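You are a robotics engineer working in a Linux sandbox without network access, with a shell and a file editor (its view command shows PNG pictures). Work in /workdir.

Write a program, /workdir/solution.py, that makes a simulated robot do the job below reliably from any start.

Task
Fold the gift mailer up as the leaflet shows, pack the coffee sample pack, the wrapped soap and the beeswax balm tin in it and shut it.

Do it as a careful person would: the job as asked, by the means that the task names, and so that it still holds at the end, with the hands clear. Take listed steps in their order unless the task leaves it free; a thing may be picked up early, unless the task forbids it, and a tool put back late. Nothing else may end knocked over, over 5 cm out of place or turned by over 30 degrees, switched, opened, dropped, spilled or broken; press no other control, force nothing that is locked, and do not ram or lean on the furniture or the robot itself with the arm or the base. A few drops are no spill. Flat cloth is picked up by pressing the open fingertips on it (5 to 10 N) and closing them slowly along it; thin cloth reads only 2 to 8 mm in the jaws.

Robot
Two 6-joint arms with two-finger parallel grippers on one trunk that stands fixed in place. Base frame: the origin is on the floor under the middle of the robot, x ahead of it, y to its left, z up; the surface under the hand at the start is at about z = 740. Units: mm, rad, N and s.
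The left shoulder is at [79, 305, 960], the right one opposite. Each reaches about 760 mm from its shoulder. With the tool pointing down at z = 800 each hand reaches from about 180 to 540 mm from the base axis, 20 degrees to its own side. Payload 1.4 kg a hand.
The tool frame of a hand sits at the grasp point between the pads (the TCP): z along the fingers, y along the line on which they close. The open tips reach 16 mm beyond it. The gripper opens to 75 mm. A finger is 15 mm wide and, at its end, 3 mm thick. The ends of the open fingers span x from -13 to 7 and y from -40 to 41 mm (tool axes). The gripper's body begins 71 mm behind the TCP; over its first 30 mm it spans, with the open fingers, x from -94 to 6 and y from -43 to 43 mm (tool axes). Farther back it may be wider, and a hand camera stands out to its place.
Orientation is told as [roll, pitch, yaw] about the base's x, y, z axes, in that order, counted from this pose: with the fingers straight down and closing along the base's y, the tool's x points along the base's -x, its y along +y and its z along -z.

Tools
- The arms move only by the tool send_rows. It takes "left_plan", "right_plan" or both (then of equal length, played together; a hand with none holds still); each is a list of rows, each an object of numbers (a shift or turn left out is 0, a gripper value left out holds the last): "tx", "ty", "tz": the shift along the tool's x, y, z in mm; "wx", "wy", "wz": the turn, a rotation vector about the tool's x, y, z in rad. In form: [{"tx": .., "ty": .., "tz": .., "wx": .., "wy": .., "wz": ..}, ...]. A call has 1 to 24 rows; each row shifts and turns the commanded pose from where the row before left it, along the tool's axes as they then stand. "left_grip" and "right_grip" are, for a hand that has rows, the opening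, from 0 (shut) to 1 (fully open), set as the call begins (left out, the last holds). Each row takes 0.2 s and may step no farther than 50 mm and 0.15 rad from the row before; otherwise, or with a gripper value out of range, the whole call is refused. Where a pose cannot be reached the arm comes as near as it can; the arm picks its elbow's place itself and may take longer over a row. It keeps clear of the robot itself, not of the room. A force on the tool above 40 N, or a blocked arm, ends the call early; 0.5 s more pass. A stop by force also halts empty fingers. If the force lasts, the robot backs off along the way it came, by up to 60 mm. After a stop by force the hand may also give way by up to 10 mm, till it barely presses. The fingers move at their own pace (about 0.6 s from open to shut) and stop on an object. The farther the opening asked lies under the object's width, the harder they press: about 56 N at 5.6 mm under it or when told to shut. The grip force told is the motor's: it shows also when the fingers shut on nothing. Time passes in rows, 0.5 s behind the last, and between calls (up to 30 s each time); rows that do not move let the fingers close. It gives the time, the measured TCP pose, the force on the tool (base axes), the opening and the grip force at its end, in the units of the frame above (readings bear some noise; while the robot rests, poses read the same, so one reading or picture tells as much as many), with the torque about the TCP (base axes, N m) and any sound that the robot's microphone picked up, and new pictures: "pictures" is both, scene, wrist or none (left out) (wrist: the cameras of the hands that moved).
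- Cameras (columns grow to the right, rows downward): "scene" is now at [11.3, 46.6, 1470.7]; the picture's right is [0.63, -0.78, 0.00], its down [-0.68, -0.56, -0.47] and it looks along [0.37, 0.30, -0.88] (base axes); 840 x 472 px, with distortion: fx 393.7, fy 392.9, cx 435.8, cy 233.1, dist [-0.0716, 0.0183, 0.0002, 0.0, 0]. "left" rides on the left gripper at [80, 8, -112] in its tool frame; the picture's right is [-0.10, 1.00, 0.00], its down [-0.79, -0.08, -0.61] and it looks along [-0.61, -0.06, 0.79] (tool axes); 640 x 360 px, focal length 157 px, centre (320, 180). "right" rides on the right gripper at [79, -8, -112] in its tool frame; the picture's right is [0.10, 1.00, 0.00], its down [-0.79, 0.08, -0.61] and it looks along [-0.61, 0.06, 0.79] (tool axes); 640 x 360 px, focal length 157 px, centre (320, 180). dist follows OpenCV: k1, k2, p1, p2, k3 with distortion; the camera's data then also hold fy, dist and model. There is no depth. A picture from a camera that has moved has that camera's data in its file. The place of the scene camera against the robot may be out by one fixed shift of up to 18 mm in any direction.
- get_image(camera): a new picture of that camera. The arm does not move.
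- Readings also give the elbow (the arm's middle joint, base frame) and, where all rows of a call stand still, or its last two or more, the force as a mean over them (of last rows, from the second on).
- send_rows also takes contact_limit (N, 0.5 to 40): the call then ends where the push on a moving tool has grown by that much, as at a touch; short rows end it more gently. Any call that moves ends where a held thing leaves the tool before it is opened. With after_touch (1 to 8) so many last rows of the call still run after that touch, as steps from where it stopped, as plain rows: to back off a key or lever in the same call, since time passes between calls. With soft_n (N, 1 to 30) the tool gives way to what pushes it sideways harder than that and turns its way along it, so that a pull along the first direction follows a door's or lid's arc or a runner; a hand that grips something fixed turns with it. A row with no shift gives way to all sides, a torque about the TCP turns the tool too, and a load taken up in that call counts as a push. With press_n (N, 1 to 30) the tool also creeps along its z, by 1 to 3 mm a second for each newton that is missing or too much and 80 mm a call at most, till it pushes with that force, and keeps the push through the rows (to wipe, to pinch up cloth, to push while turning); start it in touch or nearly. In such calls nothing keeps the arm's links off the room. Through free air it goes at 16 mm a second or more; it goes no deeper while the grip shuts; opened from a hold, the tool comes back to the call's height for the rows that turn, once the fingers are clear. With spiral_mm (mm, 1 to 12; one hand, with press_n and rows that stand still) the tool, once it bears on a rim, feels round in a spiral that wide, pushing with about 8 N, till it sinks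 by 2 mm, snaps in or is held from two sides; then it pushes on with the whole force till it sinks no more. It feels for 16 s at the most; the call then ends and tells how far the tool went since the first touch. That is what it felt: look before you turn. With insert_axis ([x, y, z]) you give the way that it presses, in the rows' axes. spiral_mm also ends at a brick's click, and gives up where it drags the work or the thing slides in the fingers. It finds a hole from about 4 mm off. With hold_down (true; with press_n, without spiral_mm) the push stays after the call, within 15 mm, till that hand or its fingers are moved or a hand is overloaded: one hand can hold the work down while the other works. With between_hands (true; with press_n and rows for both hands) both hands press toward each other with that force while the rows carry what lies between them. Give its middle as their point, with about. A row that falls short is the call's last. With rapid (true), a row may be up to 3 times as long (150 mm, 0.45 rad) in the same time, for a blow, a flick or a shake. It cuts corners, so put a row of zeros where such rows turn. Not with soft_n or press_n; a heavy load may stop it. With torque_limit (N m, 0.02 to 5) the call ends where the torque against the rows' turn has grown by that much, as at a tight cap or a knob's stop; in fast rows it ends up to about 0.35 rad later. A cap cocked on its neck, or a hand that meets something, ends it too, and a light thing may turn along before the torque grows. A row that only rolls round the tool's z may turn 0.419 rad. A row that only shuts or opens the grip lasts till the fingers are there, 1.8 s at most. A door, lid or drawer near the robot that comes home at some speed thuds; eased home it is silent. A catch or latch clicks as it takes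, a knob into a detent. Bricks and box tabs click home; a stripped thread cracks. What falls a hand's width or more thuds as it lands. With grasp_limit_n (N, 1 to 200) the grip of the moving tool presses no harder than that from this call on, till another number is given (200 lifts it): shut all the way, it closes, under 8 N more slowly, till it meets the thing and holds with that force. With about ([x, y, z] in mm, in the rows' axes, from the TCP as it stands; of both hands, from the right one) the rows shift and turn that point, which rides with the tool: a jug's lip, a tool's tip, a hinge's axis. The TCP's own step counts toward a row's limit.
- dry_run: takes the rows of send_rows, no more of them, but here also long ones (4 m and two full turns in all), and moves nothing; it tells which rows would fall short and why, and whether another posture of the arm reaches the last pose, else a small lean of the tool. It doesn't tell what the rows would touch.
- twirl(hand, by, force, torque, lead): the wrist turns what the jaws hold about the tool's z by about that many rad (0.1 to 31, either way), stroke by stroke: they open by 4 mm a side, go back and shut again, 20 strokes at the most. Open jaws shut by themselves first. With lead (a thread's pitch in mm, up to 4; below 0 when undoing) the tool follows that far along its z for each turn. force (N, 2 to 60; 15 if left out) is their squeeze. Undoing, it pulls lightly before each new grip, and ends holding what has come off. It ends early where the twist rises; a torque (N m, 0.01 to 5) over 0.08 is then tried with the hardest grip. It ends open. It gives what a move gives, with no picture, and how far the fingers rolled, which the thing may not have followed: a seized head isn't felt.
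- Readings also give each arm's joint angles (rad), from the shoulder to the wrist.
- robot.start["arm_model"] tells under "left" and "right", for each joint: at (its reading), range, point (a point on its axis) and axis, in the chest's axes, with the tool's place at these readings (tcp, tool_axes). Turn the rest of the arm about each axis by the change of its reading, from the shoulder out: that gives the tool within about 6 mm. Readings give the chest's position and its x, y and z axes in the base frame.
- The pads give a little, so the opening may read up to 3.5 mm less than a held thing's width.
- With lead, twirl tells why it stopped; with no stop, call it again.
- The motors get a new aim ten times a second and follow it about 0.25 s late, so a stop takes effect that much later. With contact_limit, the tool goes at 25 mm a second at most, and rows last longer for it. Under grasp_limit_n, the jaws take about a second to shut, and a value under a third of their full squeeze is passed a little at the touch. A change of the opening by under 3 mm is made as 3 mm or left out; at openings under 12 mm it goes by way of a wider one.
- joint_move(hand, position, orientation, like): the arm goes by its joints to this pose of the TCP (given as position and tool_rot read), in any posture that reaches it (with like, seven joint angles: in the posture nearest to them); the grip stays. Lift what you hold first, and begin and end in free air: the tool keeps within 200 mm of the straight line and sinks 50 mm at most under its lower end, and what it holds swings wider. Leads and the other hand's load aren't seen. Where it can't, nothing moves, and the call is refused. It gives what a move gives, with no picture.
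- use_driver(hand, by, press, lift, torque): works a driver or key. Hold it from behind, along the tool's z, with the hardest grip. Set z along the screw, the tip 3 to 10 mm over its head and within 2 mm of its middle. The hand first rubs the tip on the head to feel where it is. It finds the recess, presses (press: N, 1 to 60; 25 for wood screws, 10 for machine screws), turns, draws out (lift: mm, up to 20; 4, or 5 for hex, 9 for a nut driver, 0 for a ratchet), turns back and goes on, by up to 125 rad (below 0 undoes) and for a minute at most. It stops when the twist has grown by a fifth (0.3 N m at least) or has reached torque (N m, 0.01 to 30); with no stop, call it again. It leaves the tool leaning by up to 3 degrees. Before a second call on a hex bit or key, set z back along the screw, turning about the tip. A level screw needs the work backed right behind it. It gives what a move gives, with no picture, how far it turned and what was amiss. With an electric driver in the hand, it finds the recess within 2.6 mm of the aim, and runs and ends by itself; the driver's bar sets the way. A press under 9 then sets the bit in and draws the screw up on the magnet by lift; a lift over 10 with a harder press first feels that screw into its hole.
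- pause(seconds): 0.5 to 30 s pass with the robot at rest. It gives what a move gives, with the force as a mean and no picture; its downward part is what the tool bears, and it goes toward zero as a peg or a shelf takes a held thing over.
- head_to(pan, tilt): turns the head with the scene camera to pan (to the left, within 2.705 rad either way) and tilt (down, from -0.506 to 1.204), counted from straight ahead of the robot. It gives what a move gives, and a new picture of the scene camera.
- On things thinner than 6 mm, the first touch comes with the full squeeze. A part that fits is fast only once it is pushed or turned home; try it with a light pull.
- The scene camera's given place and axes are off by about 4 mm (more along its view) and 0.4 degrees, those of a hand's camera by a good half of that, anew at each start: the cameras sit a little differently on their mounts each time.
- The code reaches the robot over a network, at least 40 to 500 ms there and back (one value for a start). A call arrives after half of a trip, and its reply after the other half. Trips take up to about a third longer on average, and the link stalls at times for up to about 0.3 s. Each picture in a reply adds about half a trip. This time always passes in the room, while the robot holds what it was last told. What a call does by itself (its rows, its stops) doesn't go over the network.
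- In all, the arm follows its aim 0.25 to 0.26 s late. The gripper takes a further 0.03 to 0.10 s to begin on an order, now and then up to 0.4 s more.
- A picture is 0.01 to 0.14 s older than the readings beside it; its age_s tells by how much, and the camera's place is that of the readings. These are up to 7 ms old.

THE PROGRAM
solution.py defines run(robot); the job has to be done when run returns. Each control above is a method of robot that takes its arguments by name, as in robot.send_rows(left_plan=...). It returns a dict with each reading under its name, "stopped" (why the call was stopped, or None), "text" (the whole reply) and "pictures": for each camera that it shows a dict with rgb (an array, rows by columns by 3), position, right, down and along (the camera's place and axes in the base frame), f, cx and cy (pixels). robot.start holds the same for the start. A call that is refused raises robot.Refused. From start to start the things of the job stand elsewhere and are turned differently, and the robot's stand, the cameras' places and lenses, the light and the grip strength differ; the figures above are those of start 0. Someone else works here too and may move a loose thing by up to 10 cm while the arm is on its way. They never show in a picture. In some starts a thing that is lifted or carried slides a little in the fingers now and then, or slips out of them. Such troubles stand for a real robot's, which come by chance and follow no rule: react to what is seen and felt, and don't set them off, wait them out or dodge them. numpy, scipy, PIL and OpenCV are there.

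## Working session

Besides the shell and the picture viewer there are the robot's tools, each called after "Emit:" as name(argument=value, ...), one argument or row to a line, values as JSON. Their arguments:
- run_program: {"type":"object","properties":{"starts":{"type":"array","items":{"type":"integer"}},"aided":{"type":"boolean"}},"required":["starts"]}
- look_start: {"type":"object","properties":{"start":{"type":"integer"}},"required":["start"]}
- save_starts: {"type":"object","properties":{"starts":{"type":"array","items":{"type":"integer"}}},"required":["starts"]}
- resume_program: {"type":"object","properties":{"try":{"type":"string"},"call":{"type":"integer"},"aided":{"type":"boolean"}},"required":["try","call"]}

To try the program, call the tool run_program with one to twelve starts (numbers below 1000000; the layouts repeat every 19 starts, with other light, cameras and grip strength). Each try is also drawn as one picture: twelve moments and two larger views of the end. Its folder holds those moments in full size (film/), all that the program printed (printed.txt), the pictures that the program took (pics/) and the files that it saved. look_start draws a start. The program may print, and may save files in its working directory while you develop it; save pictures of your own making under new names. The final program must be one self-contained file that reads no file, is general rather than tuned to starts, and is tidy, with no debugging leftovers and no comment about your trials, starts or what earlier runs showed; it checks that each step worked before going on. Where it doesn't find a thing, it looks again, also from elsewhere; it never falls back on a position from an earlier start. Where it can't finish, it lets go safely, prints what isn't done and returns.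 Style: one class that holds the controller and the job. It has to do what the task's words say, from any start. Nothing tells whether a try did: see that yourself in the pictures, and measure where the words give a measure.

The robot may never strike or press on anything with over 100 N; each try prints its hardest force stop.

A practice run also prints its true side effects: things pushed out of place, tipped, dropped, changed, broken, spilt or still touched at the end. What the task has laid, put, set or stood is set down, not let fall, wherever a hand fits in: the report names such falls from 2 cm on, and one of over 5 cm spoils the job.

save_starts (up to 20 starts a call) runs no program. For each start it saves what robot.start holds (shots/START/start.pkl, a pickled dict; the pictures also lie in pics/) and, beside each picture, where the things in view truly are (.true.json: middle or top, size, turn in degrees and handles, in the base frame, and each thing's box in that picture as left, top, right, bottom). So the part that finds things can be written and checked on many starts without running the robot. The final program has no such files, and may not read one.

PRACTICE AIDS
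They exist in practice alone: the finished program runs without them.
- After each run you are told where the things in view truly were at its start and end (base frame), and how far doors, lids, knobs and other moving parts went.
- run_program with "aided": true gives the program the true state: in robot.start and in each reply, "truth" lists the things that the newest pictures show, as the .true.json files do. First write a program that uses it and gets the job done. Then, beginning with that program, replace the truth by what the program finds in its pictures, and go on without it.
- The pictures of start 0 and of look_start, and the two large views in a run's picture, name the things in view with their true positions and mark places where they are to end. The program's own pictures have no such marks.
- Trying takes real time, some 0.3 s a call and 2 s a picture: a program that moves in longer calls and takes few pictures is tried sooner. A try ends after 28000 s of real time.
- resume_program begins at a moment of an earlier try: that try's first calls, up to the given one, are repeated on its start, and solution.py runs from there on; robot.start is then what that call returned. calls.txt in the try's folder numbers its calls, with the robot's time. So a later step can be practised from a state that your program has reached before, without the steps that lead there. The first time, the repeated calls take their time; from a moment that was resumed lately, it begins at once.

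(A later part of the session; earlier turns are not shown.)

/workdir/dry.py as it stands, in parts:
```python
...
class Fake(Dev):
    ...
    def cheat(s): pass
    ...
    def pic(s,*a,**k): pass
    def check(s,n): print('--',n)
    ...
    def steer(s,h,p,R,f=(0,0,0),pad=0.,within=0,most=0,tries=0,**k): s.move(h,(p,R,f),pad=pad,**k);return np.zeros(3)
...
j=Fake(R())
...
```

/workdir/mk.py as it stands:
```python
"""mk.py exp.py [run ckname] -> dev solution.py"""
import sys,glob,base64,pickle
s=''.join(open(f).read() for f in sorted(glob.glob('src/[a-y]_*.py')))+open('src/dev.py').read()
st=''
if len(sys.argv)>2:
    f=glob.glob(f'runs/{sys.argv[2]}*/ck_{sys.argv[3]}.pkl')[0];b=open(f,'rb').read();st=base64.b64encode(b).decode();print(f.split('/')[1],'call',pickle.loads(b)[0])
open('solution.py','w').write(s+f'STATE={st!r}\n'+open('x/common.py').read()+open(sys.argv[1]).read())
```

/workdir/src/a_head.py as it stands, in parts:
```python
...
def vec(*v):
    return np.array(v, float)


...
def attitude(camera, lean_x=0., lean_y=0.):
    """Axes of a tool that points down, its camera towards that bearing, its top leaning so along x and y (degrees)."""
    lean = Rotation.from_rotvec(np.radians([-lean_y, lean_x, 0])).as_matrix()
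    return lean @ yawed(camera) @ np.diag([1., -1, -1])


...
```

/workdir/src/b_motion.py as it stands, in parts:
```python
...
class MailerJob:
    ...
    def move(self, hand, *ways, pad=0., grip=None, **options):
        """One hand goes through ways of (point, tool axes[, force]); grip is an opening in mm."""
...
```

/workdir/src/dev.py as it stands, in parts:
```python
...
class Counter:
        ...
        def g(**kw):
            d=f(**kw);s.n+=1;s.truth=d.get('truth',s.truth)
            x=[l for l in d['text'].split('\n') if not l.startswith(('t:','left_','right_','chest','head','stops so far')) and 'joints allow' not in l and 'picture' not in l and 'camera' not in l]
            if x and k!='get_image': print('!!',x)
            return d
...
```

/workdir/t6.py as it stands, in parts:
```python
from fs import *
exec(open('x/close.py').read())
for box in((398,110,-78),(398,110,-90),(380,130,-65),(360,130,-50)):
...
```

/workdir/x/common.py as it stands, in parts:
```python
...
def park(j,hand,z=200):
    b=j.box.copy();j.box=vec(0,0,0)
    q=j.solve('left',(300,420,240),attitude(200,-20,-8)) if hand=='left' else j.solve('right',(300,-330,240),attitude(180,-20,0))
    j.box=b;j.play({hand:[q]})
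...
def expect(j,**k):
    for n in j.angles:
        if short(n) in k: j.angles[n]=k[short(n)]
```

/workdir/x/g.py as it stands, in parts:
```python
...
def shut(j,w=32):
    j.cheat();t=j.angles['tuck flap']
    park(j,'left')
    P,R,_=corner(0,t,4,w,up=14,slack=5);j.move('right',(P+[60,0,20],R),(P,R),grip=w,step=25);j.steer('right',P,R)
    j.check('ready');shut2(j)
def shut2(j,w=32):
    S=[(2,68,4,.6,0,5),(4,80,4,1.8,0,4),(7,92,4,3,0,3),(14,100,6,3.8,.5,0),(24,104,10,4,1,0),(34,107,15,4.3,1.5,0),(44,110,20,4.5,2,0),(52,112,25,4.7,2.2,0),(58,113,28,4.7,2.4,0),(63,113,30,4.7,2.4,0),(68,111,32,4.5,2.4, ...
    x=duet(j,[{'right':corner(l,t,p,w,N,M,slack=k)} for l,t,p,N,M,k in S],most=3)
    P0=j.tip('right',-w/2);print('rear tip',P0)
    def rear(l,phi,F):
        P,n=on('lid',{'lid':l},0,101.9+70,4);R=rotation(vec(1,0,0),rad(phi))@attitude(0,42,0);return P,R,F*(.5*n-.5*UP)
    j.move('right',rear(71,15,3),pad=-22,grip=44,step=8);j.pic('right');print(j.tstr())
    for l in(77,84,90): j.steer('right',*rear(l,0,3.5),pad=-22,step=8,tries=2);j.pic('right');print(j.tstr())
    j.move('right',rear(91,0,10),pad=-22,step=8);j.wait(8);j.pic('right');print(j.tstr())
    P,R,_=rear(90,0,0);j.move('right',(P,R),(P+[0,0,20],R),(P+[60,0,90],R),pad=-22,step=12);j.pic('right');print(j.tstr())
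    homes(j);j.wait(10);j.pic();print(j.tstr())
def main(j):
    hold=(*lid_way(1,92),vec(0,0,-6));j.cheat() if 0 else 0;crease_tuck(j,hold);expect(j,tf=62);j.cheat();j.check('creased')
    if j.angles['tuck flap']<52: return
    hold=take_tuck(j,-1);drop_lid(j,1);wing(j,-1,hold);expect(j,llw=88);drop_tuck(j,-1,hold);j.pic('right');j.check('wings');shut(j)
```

Emit:
resume_program(
  try="074_start17",
  call=397,
  aided=true,
)

```text
start 17: the program ran to its end; ended at 909 s after 191 calls; force stops 0; side effects: none; picture: runs/075_start17/film.png
truly, at the start (base frame, mm): gift mailer middle [367.0, 133.0, 741.0], turned -81.0 degrees; coffee sample pack middle [437.0, -128.0, 756.0], turned -81.0 degrees; gift mailer inside top [371.0, 134.0, 743.0], turned -81.0 degrees; wrapped soap middle [351.0, -141.0, 756.0], turned -81.0 degrees; beeswax balm tin middle [279.0, -152.0, 756.0], turned -81.0 degrees; goods board middle [363.0, -139.0, 744.0], turned -81.0 degrees; gift mailer front wall middle [293.0, 122.0, 741.0], turned to 0.0 degrees (shut 90.0, open 0.0); gift mailer right inner wall middle [393.0, -39.0, 741.0], turned to 0.0 degrees (shut 90.0, open 0.0); gift mailer right front ear middle [310.0, 17.0, 741.0], turned to -0.0 degrees (shut 90.0, open 0.0); gift mailer right wall top middle [389.0, -10.0, 741.0], turned to -0.0 degrees (shut 90.0, open 0.0); gift mailer left front ear middle [278.0, 227.0, 741.0], turned to -0.0 degrees (shut 90.0, open 0.0); gift mailer right outer wall middle [384.0, 19.0, 741.0], turned to -0.0 degrees (shut 90.0, open 0.0); gift mailer left outer wall middle [349.0, 247.0, 741.0], turned to -0.0 degrees (shut 90.0, open 0.0); gift mailer left wall top middle [345.0, 276.0, 741.0],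 turned to -0.0 degrees (shut 90.0, open 0.0); gift mailer back wall middle [442.0, 144.0, 741.0], turned to -0.0 degrees (shut 90.0, open 0.0); gift mailer right back ear middle [456.0, 39.0, 741.0], turned to 0.0 degrees (shut 90.0, open 0.0)
truly, at the end (base frame, mm): gift mailer middle [394.0, 96.0, 741.0], turned -72.0 degrees; coffee sample pack middle [383.0, 145.0, 751.0], turned -68.0 degrees; gift mailer inside top [398.0, 97.0, 743.0], turned -72.0 degrees; wrapped soap middle [418.0, 49.0, 751.0], turned -160.0 degrees; beeswax balm tin middle [393.0, 92.0, 751.0], turned -156.0 degrees; gift mailer left lid wing middle [399.0, 178.0, 843.0], turned to 91.5 degrees (shut 90.0, open 0.0); gift mailer left wall top middle [368.0, 177.0, 795.0], turned to 81.6 degrees (shut 90.0, open 0.0); goods board middle [363.0, -139.0, 744.0], turned -81.0 degrees; gift mailer left outer wall middle [367.0, 180.0, 768.0], turned to 89.5 degrees (shut 90.0, open 0.0); gift mailer left inner wall middle [369.0, 173.0, 770.0], turned to 97.6 degrees (shut 90.0, open 0.0); yellow t-shirt middle [537.0, -385.0, 773.0], its own corners (two of the hem, then the upper outer ends) [[540.0, -451.0, 741.0], [542.0, -395.0, 741.0], [635.0, -357.0, 741.0], [459.0, -443.0, 746.0]], the middle of its top edge [543.0, -303.0, 742.0], 20% lying open; gift mailer tuck flap middle [423.0, 106.0, 902.0], turned to 58.2 degrees (shut 90.0, open 0.0); gift mailer lid middle [441.0, 111.0, 842.0], turned to -1.4 degrees (shut 90.0, open 0.0); gift mailer back wall middle [440.0, 111.0, 768.0], turned to 90.5 degrees (shut 90.0, open 0.0); gift mailer front wall middle [347.0, 81.0, 768.0], turned to 89.4 degrees (shut 90.0, open 0.0); checked napkin middle [527.0, 671.0, 765.0], its own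 corners [[496.0, 674.0, 741.0], [556.0, 598.0, 745.0], [602.0, 674.0, 779.0], [438.0, 703.0, 742.0]], 20% lying open
truly, parts that move: gift mailer front wall turns from 90 (shut) to 0 (open) degrees: 0 at the start, 0 to 89.6 on the way, 89.4 at the end; gift mailer right inner wall turns from 90 (shut) to 0 (open) degrees: 0 at the start, 0 to 95.1 on the way, 95.1 at the end; gift mailer right front ear turns from 90 (shut) to 0 (open) degrees: -0 at the start, -0 to 89.4 on the way, 89.4 at the end; gift mailer right wall top turns from 90 (shut) to 0 (open) degrees: -0 at the start, -0 to 84.1 on the way, 84.1 at the end; gift mailer left front ear turns from 90 (shut) to 0 (open) degrees: -0 at the start, -0 to 89.4 on the way, 89.4 at the end; gift mailer right outer wall turns from 90 (shut) to 0 (open) degrees: -0 at the start, -0 to 89.5 on the way, 89.5 at the end; gift mailer left outer wall turns from 90 (shut) to 0 (open) degrees: -0 at the start, -0 to 89.5 on the way, 89.5 at the end; gift mailer left wall top turns from 90 (shut) to 0 (open) degrees: -0 at the start, -0 to 81.6 on the way, 81.6 at the end
92 rlw=91
r [-3.5  3.8  7.2] [-1.2 -0.1 -5.5] box 413,108,-70 fw=90 bw=91 l=8 tf=119 llw=92 rlw=91
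r [-4.7 10.3 13. ] [-1.2 -0.1 -4.7] box 413,108,-70 fw=90 bw=91 tf=72 llw=92 rlw=91
r [-7.8  9.8 19.3] [-1.1  0.4 -3.4] box 413,108,-70 fw=90 bw=91 tf=72 llw=92 rlw=91
r [-1.  -2.1  5.1] [-0.8  0.9 -1.1] box 413,108,-70 fw=90 bw=91 tf=72 llw=92 rlw=91
r [-3.8 -1.7  6.4] [-0.   0.6 -0.9] box 413,108,-70 fw=90 bw=91 tf=72 llw=92 rlw=91
r [-5.3 -1.2  7.5] [ 0.2  0.6 -0.9] box 413,108,-70 fw=90 bw=91 tf=72 llw=92 rlw=91
r [-6.8 -5.8  5.2] [ 0.2  1.1 -0.8] box 413,108,-70 fw=90 bw=91 tf=72 llw=92 rlw=91
r [-6.5 -2.7  7.3] [ 0.1  0.9 -0.9] box 413,108,-70 fw=90 bw=91 tf=72 llw=92 rlw=91
r [-7.2 -1.3  8.4] [ 0.2  0.9 -0.9] box 413,108,-70 fw=90 bw=91 tf=72 llw=92 rlw=91
r [-6.9 -7.3  3.2] [ 0.2  1.4 -0.6] box 413,108,-70 fw=90 bw=91 tf=72 llw=92 rlw=91
r [-6.5 -5.   4.7] [ 0.1  1.2 -0.8] box 413,108,-70 fw=90 bw=91 tf=72 llw=92 rlw=91
r [-7.6 -4.5  5.8] [ 0.2  1.1 -0.8] box 413,108,-70 fw=90 bw=91 tf=72 llw=92 rlw=91
r [-4.7 -6.7  0.7] [ 0.1  1.3 -0.6] box 413,108,-70 fw=90 bw=91 tf=72 llw=92 rlw=91
r [-5.6 -5.   2.7] [ 0.1  1.2 -0.7] box 413,108,-70 fw=90 bw=91 tf=72 llw=92 rlw=91
r [-5.8 -4.7  3.5] [ 0.1  1.1 -0.8] box 413,108,-70 fw=90 bw=91 tf=72 llw=92 rlw=91
r [-5.1 -7.9 -2.7] [ 0.1  1.4 -0.5] box 413,108,-70 fw=90 bw=91 tf=72 llw=92 rlw=91
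r [-3.6 -4.1 -0.6] [-0.6  1.1 -0.9] box 413,108,-70 fw=90 bw=91 tf=72 llw=92 rlw=91
r [-3.1 -3.  -0.5] [-0.9  1.  -1.2] box 413,108,-70 fw=90 bw=91 tf=72 llw=92 rlw=91
r [-0.  -1.9 -2.8] [-1.3  1.1 -1.3] box 413,108,-70 fw=90 bw=91 tf=72 llw=92 rlw=91
r [0.7 3.4 3.3] [-1.8  1.  -2. ] box 413,108,-70 fw=90 bw=91 tf=72 llw=92
r [0.1 2.1 2.2] [-1.3  0.9 -1.4] box 413,108,-70 fw=90 bw=91 tf=72 llw=92
rear tip [ -0.3 -18.3  77.1]
box 413,108,-70 fw=90 tf=72 low=90 lwt=82 liw=98 rfe=89 rlw=91 row=90 rwt=84 riw=95
 steer [  0.  -18.   75.2] err [-2.3 -1.   7.2]
box 413,108,-70 fw=90 tf=72 llw=92 low=90 lwt=82 liw=98 rfe=89 rlw=91 rwt=84 riw=95
 steer [  0.  -20.1  66.9] err [-3.6  0.6  7.4]
box 413,108,-70 fw=90 bw=91 tf=72 low=90 lwt=82 liw=98 rfe=89 row=90 rwt=84 riw=95
 steer [  0.  -21.   59.6] err [-5.4  3.2  7.7]
box 413,108,-70 fw=90 bw=91 low=90 lwt=82 liw=98 rfe=89 rlw=91 row=90 rwt=84 riw=95
box 394,96,-72 fw=89 bw=91 llw=92 low=90 lwt=82 liw=98 rlw=91 row=90 rwt=84 riw=95
box 394,96,-72 fw=89 bw=90 tf=58 llw=92 lwt=82 liw=98 rlw=91 row=90 rwt=84 riw=95
box 394,96,-72 fw=89 bw=90 tf=58 lfe=89 llw=92 low=90 lwt=82 liw=98
```

```bash
cd /workdir && grep -v "hold \[" runs/075*/printed.txt | head -48 | cut -c1-120 | sed 's/fw=90 //; s/box //'
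```

```text
 steer [ 25.   62.2 186. ] err [-0.6 -0.5 -0.2]
r [-0.6 -0.2  3. ] [ 0.  -1.7 -1.1] 398,110,-78 bw=91 l=2 tf=34 rlw=91
r [-0.2 -0.1  2.2] [ 0.1 -1.9 -0.6] 398,110,-78 bw=91 l=2 tf=34 rlw=91
r [-0.8 -0.3  1. ] [ 0.3 -2.5 -1.2] 398,110,-79 bw=91 l=2 tf=39 rlw=91
r [-1.2  0.3  0.9] [ 0.2 -2.8 -2.2] 398,110,-79 bw=91 l=3 tf=46 rlw=91
r [-0.9 -1.  -1.8] [ 0.1 -2.3 -2.8] 398,110,-79 bw=91 l=3 tf=51 rlw=91
r [-1.  -0.6 -2.9] [-0.2 -1.6 -3.6] 398,110,-79 bw=90 l=3 tf=59 rlw=91
r [-1.1  0.2 -1.3] [-0.5 -1.5 -4.1] 398,110,-79 bw=90 l=3 tf=62 rlw=91
r [ 0.4 -2.3 -2.7] [-0.8 -0.6 -4.9] 398,110,-79 bw=90 l=3 tf=68 rlw=91
r [ 0.7 -2.6 -1.8] [-0.9 -0.8 -5.2] 398,110,-79 bw=90 l=3 tf=70 rlw=91
r [ 0.6 -1.5 -0.1] [-0.8 -1.  -5.3] 398,110,-79 bw=90 l=3 tf=73 rlw=91
r [ 0.4 -1.2  1.5] [-0.6 -0.3 -5.4] 398,110,-79 bw=90 l=3 tf=87 rlw=91
r [-0.2 -4.5 -1.9] [-0.4  0.3 -5.1] 398,110,-79 bw=90 l=3 tf=94 rlw=91
r [ 0.2 -3.6  0.2] [-0.4 -0.1 -5.2] 398,110,-79 bw=90 l=4 tf=96 rlw=91
r [ 0.6 -3.5 -0.7] [-0.2 -0.5 -4.9] 398,110,-79 bw=90 l=4 tf=96 rlw=91
r [-0.1 -4.1 -4.9] [-0.1  0.1 -4.7] 398,110,-79 bw=90 l=3 tf=101 rlw=91
r [ 0.3 -3.9 -3.3] [-0.3 -0.1 -5.4] 398,110,-79 bw=90 l=3 tf=105 rlw=91
r [-2.5  5.2  5.7] [-0.4 -0.3 -5.7] 398,110,-79 bw=91 l=3 tf=112 rlw=91
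r [-2.3  3.7  7.3] [-0.5  0.8 -5. ] 398,110,-79 bw=91 l=3 tf=123 rlw=91
r [-3.   3.2  7.2] [-0.4  0.8 -4.1] 398,110,-79 bw=91 l=3 tf=123 rlw=91
r [-3.1  3.   7.1] [-0.4  0.8 -3.2] 398,110,-79 bw=91 l=3 tf=123 rlw=91
r [-2.4  3.2  6.1] [-0.4  0.9 -2.5] 398,110,-79 bw=91 l=3 tf=122 rlw=91
r [-3.1  2.7  6.3] [-0.3  1.2 -2.2] 398,110,-79 bw=91 l=3 tf=122 rlw=91
r [-2.9  2.6  5.3] [-0.3  1.5 -2.1] 398,110,-79 bw=91 l=3 tf=122 rlw=91
398,110,-79 bw=91 l=2 tf=72 low=90 lwt=82 liw=98 rlw=91 rwt=84 riw=95
checkpoint creased 451 398,110,-79 bw=91 l=2 tf=72 low=90 lwt=82 liw=98 rlw=91 rwt=84 riw=95
 steer [ 40.   21.  155.2] err [0.1 0.2 0.8]
 steer [ 40.   26.2 156.5] err [-1.2  3.6  4.1]
398,110,-79 bw=91 l=2 tf=70 lfe=89 low=90 lwt=82 liw=98 rlw=91 rwt=84 riw=95 2.2
 steer [-108.5   62.    98. ] err [-0.1 -0.  -0.2]
397,110,-79 tf=71 lfe=89 llw=92 low=90 lwt=82 liw=98 rlw=91 row=90 rwt=84 riw=95
checkpoint wings 502 397,110,-79 tf=71 llw=92 low=90 lwt=82 liw=98 rlw=91 row=90 rwt=84 riw=95
 steer [  0.   39.7 176.3] err [ 0.3 -0.6  0.6]
checkpoint ready 507 413,108,-70 bw=90 tf=58 llw=92 lwt=82 liw=98 rlw=91 row=90 rwt=84 riw=95
r [-2.6  0.1  4. ] [ 0.  -0.2 -0.6] 413,108,-70 bw=90 tf=63 llw=92 rlw=91
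r [-1.8  0.9  4.5] [-0.1 -0.3 -0.1] 413,108,-70 bw=90 tf=63 llw=92 rlw=91
r [-0.8  0.4  2.7] [-0.1 -0.4  0.4] 413,108,-70 bw=90 tf=63 llw=92 rlw=91
r [-0.6 -1.4  0.2] [-0.  -0.5 -0.4] 413,108,-70 bw=90 l=3 tf=66 llw=92 rlw=91
r [ 0.4 -8.2 -5.9] [-0.   0.  -1.5] 413,108,-70 bw=90 l=2 tf=70 llw=92 rlw=91
r [ 0.7 -5.8 -5.9] [-0.2 -0.5 -2. ] 413,108,-70 bw=90 l=3 tf=70 llw=92 rlw=91
r [ 1.2 -3.9 -5.3] [-0.3 -0.8 -2.7] 413,108,-70 bw=90 l=3 tf=71 llw=92 rlw=91
r [ 0.4 -5.3 -5.2] [-0.4 -0.4 -3.9] 413,108,-70 bw=91 l=9 tf=98 llw=92 rlw=91
r [ 0.1 -2.7 -4. ] [-0.7 -0.6 -4.5] 413,108,-70 bw=91 l=10 tf=100 llw=92 rlw=91
r [-0.1 -1.2 -2.5] [-0.9 -0.6 -5.1] 413,108,-70 bw=91 l=11 tf=102 llw=92 rlw=91
r [-3.5  3.8  7.2] [-1.2 -0.1 -5.5] 413,108,-70 bw=91 l=8 tf=119 llw=92 rlw=91
r [-4.7 10.3 13. ] [-1.2 -0.1 -4.7] 413,108,-70 bw=91 tf=72 llw=92 rlw=91
r [-7.8  9.8 19.3] [-1.1  0.4 -3.4] 413,108,-70 bw=91 tf=72 llw=92 rlw=91
r [-1.  -2.1  5.1] [-0.8  0.9 -1.1] 413,108,-70 bw=91 tf=72 llw=92 rlw=91
```

```bash
cd /workdir && python - <<'EOF'
s=open('x/close.py').read()
s=s.replace("""    park(j,'left')
""","""    j.move('left',(vec(-190,30,190),attitude(180,-50,0)));park(j,'left');j.move('right',(vec(130,-10,235),attitude(0,42,-10)))
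""").replace("j.move('right',(P+[60,0,20],R),(P,R),grip=w,step=25);j.steer('right',P,R)\n    j.check('ready')","j.move('right',(P+[60,0,20],R),(P,R),grip=w,step=25);j.steer('right',P,R);j.pic('right');j.cheat()\n    j.check('ready')")
s=s.replace("S=[(2,68,4,.6,0,5),(4,80,4,1.8,0,4),(7,92,4,3,0,3),(14,100,6,3.8,.5,0),(24,104,10,4,1,0),(34,107,15,4.3,1.5,0),(44,110,20,4.5,2,0),(52,112,25,4.7,2.2,0),(58,113,28,4.7,2.4,0),(63,113,30,4.7,2.4,0),(68,111,32,4.5,2.4,0),(71,108,33,4,2.4,0)]",
"S=[(3,78,4,.8,0,4),(6,88,4,2,0,3),(10,97,4,3,0,1),(16,102,6,3.3,.5,0),(24,104,10,3.5,1,0),(34,107,15,3.7,1.5,0),(44,110,20,4,2,0),(52,112,25,4.2,2.2,0),(58,113,28,4.2,2.4,0),(63,113,30,4.2,2.4,0),(68,111,32,4,2.4,0),(71,108,33,3.7,2.4,0)]").replace("for l,t,p,N,M,k in S],most=3)","for l,t,p,N,M,k in S],most=2.5,reps=2,within=4)")
open('x/close.py','w').write(s)
open('x/g.py','w').write(''.join(open(f'x/{n}.py').read() for n in('sides','pack','close'))+'''def main(j):
    expect(j,tf=72,llw=91);shut(j)
''')
EOF
python mk.py x/g.py 075 wings && python dry.py
```

```text
075_start17 call 502
-- ready
HIT ['right'] [array([ 11.,  26., 163.])] (-1, 'tuck flap:finger', 0, np.float64(1.0))
HIT ['right'] [array([ 11.,  19., 155.])] (-1, 'tuck flap:finger', 0, np.float64(0.0))
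HIT ['right'] [array([ 11.,  10., 147.])] (-1, 'tuck flap:finger', 0, np.float64(0.0))
HIT ['right'] [array([ 11.,  -1., 139.])] (-1, 'tuck flap:finger', 0, np.float64(0.0))
HIT ['right'] [array([ 11., -12., 128.])] (-1, 'tuck flap:finger', 0, np.float64(0.0))
HIT ['right'] [array([ 11., -20., 115.])] (-1, 'tuck flap:finger', 0, np.float64(0.0))
HIT ['right'] [array([ 11., -26., 104.])] (-1, 'tuck flap:finger', 0, np.float64(0.0))
HIT ['right'] [array([ 11., -40.,  87.])] (-1, 'tuck flap:body', 0, np.float64(0.9))
HIT ['right'] [array([ 11., -42.,  79.])] (-1, 'tuck flap:body', 0, np.float64(0.0))
HIT ['right'] [array([ 11., -43.,  71.])] (-1, 'tuck flap:body', 0, np.float64(0.0))
HIT ['right'] [array([ 11., -43.,  70.])] (-1, 'tuck flap:finger', 0, np.float64(0.0))
HIT ['right'] [array([ 71., -43., 161.])] (-1, 'tuck flap:finger', 0, np.float64(0.0))
```

Emit:
resume_program(
  try="075_start17",
  call=502,
  aided=true,
)

```text
start 17: the program ran to its end; ended at 897 s after 71 calls; force stops 0; side effects: none; picture: runs/076_start17/film.png
truly, at the start (base frame, mm): gift mailer middle [367.0, 133.0, 741.0], turned -81.0 degrees; coffee sample pack middle [437.0, -128.0, 756.0], turned -81.0 degrees; gift mailer inside top [371.0, 134.0, 743.0], turned -81.0 degrees; wrapped soap middle [351.0, -141.0, 756.0], turned -81.0 degrees; beeswax balm tin middle [279.0, -152.0, 756.0], turned -81.0 degrees; goods board middle [363.0, -139.0, 744.0], turned -81.0 degrees; gift mailer front wall middle [293.0, 122.0, 741.0], turned to 0.0 degrees (shut 90.0, open 0.0); gift mailer right inner wall middle [393.0, -39.0, 741.0], turned to 0.0 degrees (shut 90.0, open 0.0); gift mailer right front ear middle [310.0, 17.0, 741.0], turned to -0.0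 degrees (shut 90.0, open 0.0); gift mailer right wall top middle [389.0, -10.0, 741.0], turned to -0.0 degrees (shut 90.0, open 0.0); gift mailer left front ear middle [278.0, 227.0, 741.0], turned to -0.0 degrees (shut 90.0, open 0.0); gift mailer right outer wall middle [384.0, 19.0, 741.0], turned to -0.0 degrees (shut 90.0, open 0.0); gift mailer left outer wall middle [349.0, 247.0, 741.0], turned to -0.0 degrees (shut 90.0, open 0.0); gift mailer left wall top middle [345.0, 276.0, 741.0], turned to -0.0 degrees (shut 90.0, open 0.0); gift mailer back wall middle [442.0, 144.0, 741.0], turned to -0.0 degrees (shut 90.0, open 0.0); gift mailer right back ear middle [456.0, 39.0, 741.0], turned to 0.0 degrees (shut 90.0, open 0.0)
truly, at the end (base frame, mm): gift mailer middle [388.0, 108.0, 741.0], turned -80.0 degrees; coffee sample pack middle [383.0, 157.0, 751.0], turned -75.0 degrees; gift mailer inside top [392.0, 109.0, 743.0], turned -80.0 degrees; wrapped soap middle [405.0, 57.0, 751.0], turned -169.0 degrees; beeswax balm tin middle [387.0, 104.0, 751.0], turned -163.0 degrees; gift mailer left lid wing middle [373.0, 183.0, 808.0], turned to 91.5 degrees (shut 90.0, open 0.0); gift mailer left wall top middle [373.0, 192.0, 795.0], turned to 81.6 degrees (shut 90.0, open 0.0); gift mailer left outer wall middle [373.0, 196.0, 768.0], turned to 89.5 degrees (shut 90.0, open 0.0); goods board middle [363.0, -139.0, 744.0], turned -81.0 degrees; gift mailer left inner wall middle [374.0, 189.0, 770.0], turned to 97.6 degrees (shut 90.0, open 0.0); yellow t-shirt middle [537.0, -385.0, 773.0], its own corners (two of the hem, then the upper outer ends) [[540.0, -451.0, 741.0], [542.0, -395.0, 741.0], [635.0, -357.0, 741.0], [459.0, -443.0, 746.0]],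 the middle of its top edge [543.0, -303.0, 742.0], 20% lying open; gift mailer tuck flap middle [341.0, 100.0, 841.0], turned to 63.5 degrees (shut 90.0, open 0.0); gift mailer lid middle [398.0, 110.0, 823.0], turned to 51.8 degrees (shut 90.0, open 0.0); gift mailer front wall middle [340.0, 100.0, 768.0], turned to 90.9 degrees (shut 90.0, open 0.0); gift mailer back wall middle [436.0, 117.0, 768.0], turned to 91.2 degrees (shut 90.0, open 0.0); checked napkin middle [527.0, 671.0, 765.0], its own corners [[496.0, 674.0, 741.0], [556.0, 598.0, 745.0], [602.0, 674.0, 779.0], [438.0, 703.0, 742.0]], 20% lying open
truly, parts that move: gift mailer front wall turns from 90 (shut) to 0 (open) degrees: 0 at the start, 0 to 91.4 on the way, 90.9 at the end; gift mailer right inner wall turns from 90 (shut) to 0 (open) degrees: 0 at the start, 0 to 95.1 on the way, 95.1 at the end; gift mailer right front ear turns from 90 (shut) to 0 (open) degrees: -0 at the start, -0 to 89.4 on the way, 89.4 at the end; gift mailer right wall top turns from 90 (shut) to 0 (open) degrees: -0 at the start, -0 to 84.1 on the way, 84.1 at the end; gift mailer left front ear turns from 90 (shut) to 0 (open) degrees: -0 at the start, -0 to -0 on the way, -0 at the end; gift mailer right outer wall turns from 90 (shut) to 0 (open) degrees: -0 at the start, -0 to 89.5 on the way, 89.5 at the end; gift mailer left outer wall turns from 90 (shut) to 0 (open) degrees: -0 at the start, -0 to 89.5 on the way, 89.5 at the end; gift mailer left wall top turns from 90 (shut) to 0 (open) degrees: -0 at the start, -0 to 81.6 on the way, 81.6 at the end
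 -7.1 -4.4] [-0.7  0.4 -3.2] box 397,110,-79 fw=90 bw=90 l=5 tf=93 llw=92 rlw=91
r [ -1.1 -10.4 -10.8] [-1.   0.1 -3.8] box 397,110,-79 fw=90 bw=90 l=7 tf=94 llw=92 rlw=91
r [-1.2 -9.2 -9.8] [-1.5  0.1 -4.8] box 397,110,-79 fw=90 bw=91 l=8 tf=93 llw=92 rlw=91
r [ -0.9 -13.7 -16.2] [-1.4  0.5 -5.1] box 397,110,-79 fw=90 bw=91 l=11 tf=95 llw=92 rlw=91
r [ -1.  -15.3 -15.9] [-1.3  0.8 -5.2] box 397,110,-79 fw=90 bw=91 l=10 tf=96 llw=92 rlw=91
r [ -0.5 -25.5 -25.4] [-1.3  1.2 -5.3] box 397,110,-79 fw=90 bw=91 l=9 tf=105 llw=92 rlw=91
r [ -0.5 -25.5 -24.9] [-1.2  1.3 -5.3] box 397,110,-79 fw=90 bw=91 l=9 tf=105 llw=92 rlw=91
r [  2.4 -33.2 -35.4] [-1.2  1.8 -5.3] box 398,112,-79 fw=90 bw=91 l=9 tf=111 llw=92 rlw=91
r [  2.5 -33.7 -35.3] [-1.2  2.  -5.3] box 398,112,-79 fw=90 bw=91 l=9 tf=112 llw=92 rlw=91
r [  3.1 -40.8 -44. ] [-1.2  2.5 -5.1] box 398,112,-79 fw=90 bw=91 l=8 tf=120 llw=92 rlw=91
r [  3.  -40.9 -43.8] [-1.2  2.6 -5.1] box 398,112,-79 fw=90 bw=91 l=8 tf=120 llw=92 rlw=91
r [  3.2 -43.7 -50.8] [-1.2  2.8 -4.9] box 398,112,-79 fw=90 bw=91 l=8 tf=124 llw=92 rlw=91
r [  3.2 -43.7 -50.8] [-1.3  3.1 -4.8] box 398,112,-79 fw=90 bw=91 l=8 tf=124 llw=92 rlw=91
r [  3.2 -45.5 -55.9] [-1.3  3.4 -4.6] box 398,112,-79 fw=90 bw=91 l=8 tf=126 llw=92 rlw=91
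r [  3.2 -45.5 -56. ] [-1.3  3.5 -4.5] box 398,112,-79 fw=90 bw=91 l=8 tf=126 llw=92 rlw=91
r [  3.6 -47.2 -61.2] [-1.3  3.6 -4.4] box 398,112,-79 fw=90 bw=91 l=8 tf=128 llw=92 rlw=91
r [  3.5 -47.2 -61.1] [-1.3  3.7 -4.4] box 398,112,-79 fw=90 bw=91 l=8 tf=128 llw=92 rlw=91
r [  4.6 -50.2 -64. ] [-1.3  3.5 -4.4] box 398,113,-79 fw=90 bw=91 l=8 tf=130 llw=92 rlw=91
r [  4.5 -50.  -64. ] [-1.3  3.5 -4.4] box 398,113,-79 fw=90 bw=91 l=8 tf=130 llw=92 rlw=91
rear tip [ -2.7  31.5 146. ]
box 390,110,-80 fw=90 bw=92 l=63 tf=91 llw=92 lwt=82 liw=98 rlw=91 row=90 rwt=84 riw=95
 steer [  0.  -18.   75.2] err [ 0.2 -0.2  0.8]
box 388,109,-80 fw=90 bw=92 l=72 tf=77 llw=92 lwt=82 liw=98 rlw=91 row=90 rwt=84 riw=95
 steer [  0.  -20.1  66.9] err [-1.2 -0.7  1.1]
box 388,109,-80 fw=90 bw=92 l=80 tf=73 llw=92 lwt=82 liw=98 rlw=91 row=90 rwt=84 riw=95
 steer [  0.  -21.   59.6] err [-0.3 -0.5 -3. ]
box 388,109,-80 fw=90 bw=92 l=83 tf=65 llw=92 lwt=82 liw=98 rlw=91 row=90 rwt=84 riw=95
box 388,109,-80 fw=91 bw=92 l=85 tf=57 llw=92 lwt=82 liw=98 rlw=91 row=90 rwt=84 riw=95
box 388,108,-80 fw=91 bw=91 l=52 tf=64 llw=92 lwt=82 liw=98 rlw=91 row=90 rwt=84 riw=95
box 388,108,-80 fw=91 bw=91 l=52 tf=64 llw=92 low=90 lwt=82 rlw=91
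```

```bash
cd /workdir && ls && wc -l src/*.py x/*.py
```

```text
L.py
cam.py
dry.py
dv.py
e1.py
e10.py
e2.py
e3.py
e4.py
e5.py
e6.py
e7.py
e8.py
e9.py
err.py
err2.py
fit0.py
fitguard.py
fr.py
fr2.py
fs.py
geo.py
guard.npy
guard_data.pkl
kin.py
lay.py
lib0.py
lib1.py
mk.py
mont.py
off.py
pics
plot.py
runs
shots
show.py
solution.py
src
start0
t1.py
t2.py
t3.py
t4.py
t5.py
t6.py
v
x
   82 src/a_head.py
  185 src/b_motion.py
   51 src/dev.py
   22 x/a.py
   20 x/b.py
    4 x/c.py
   82 x/close.py
  167 x/common.py
   11 x/d.py
    5 x/drag.py
   18 x/e.py
   51 x/f.py
  156 x/g.py
   21 x/pack.py
   18 x/rock.py
   14 x/s.py
   51 x/sides.py
  958 total
```

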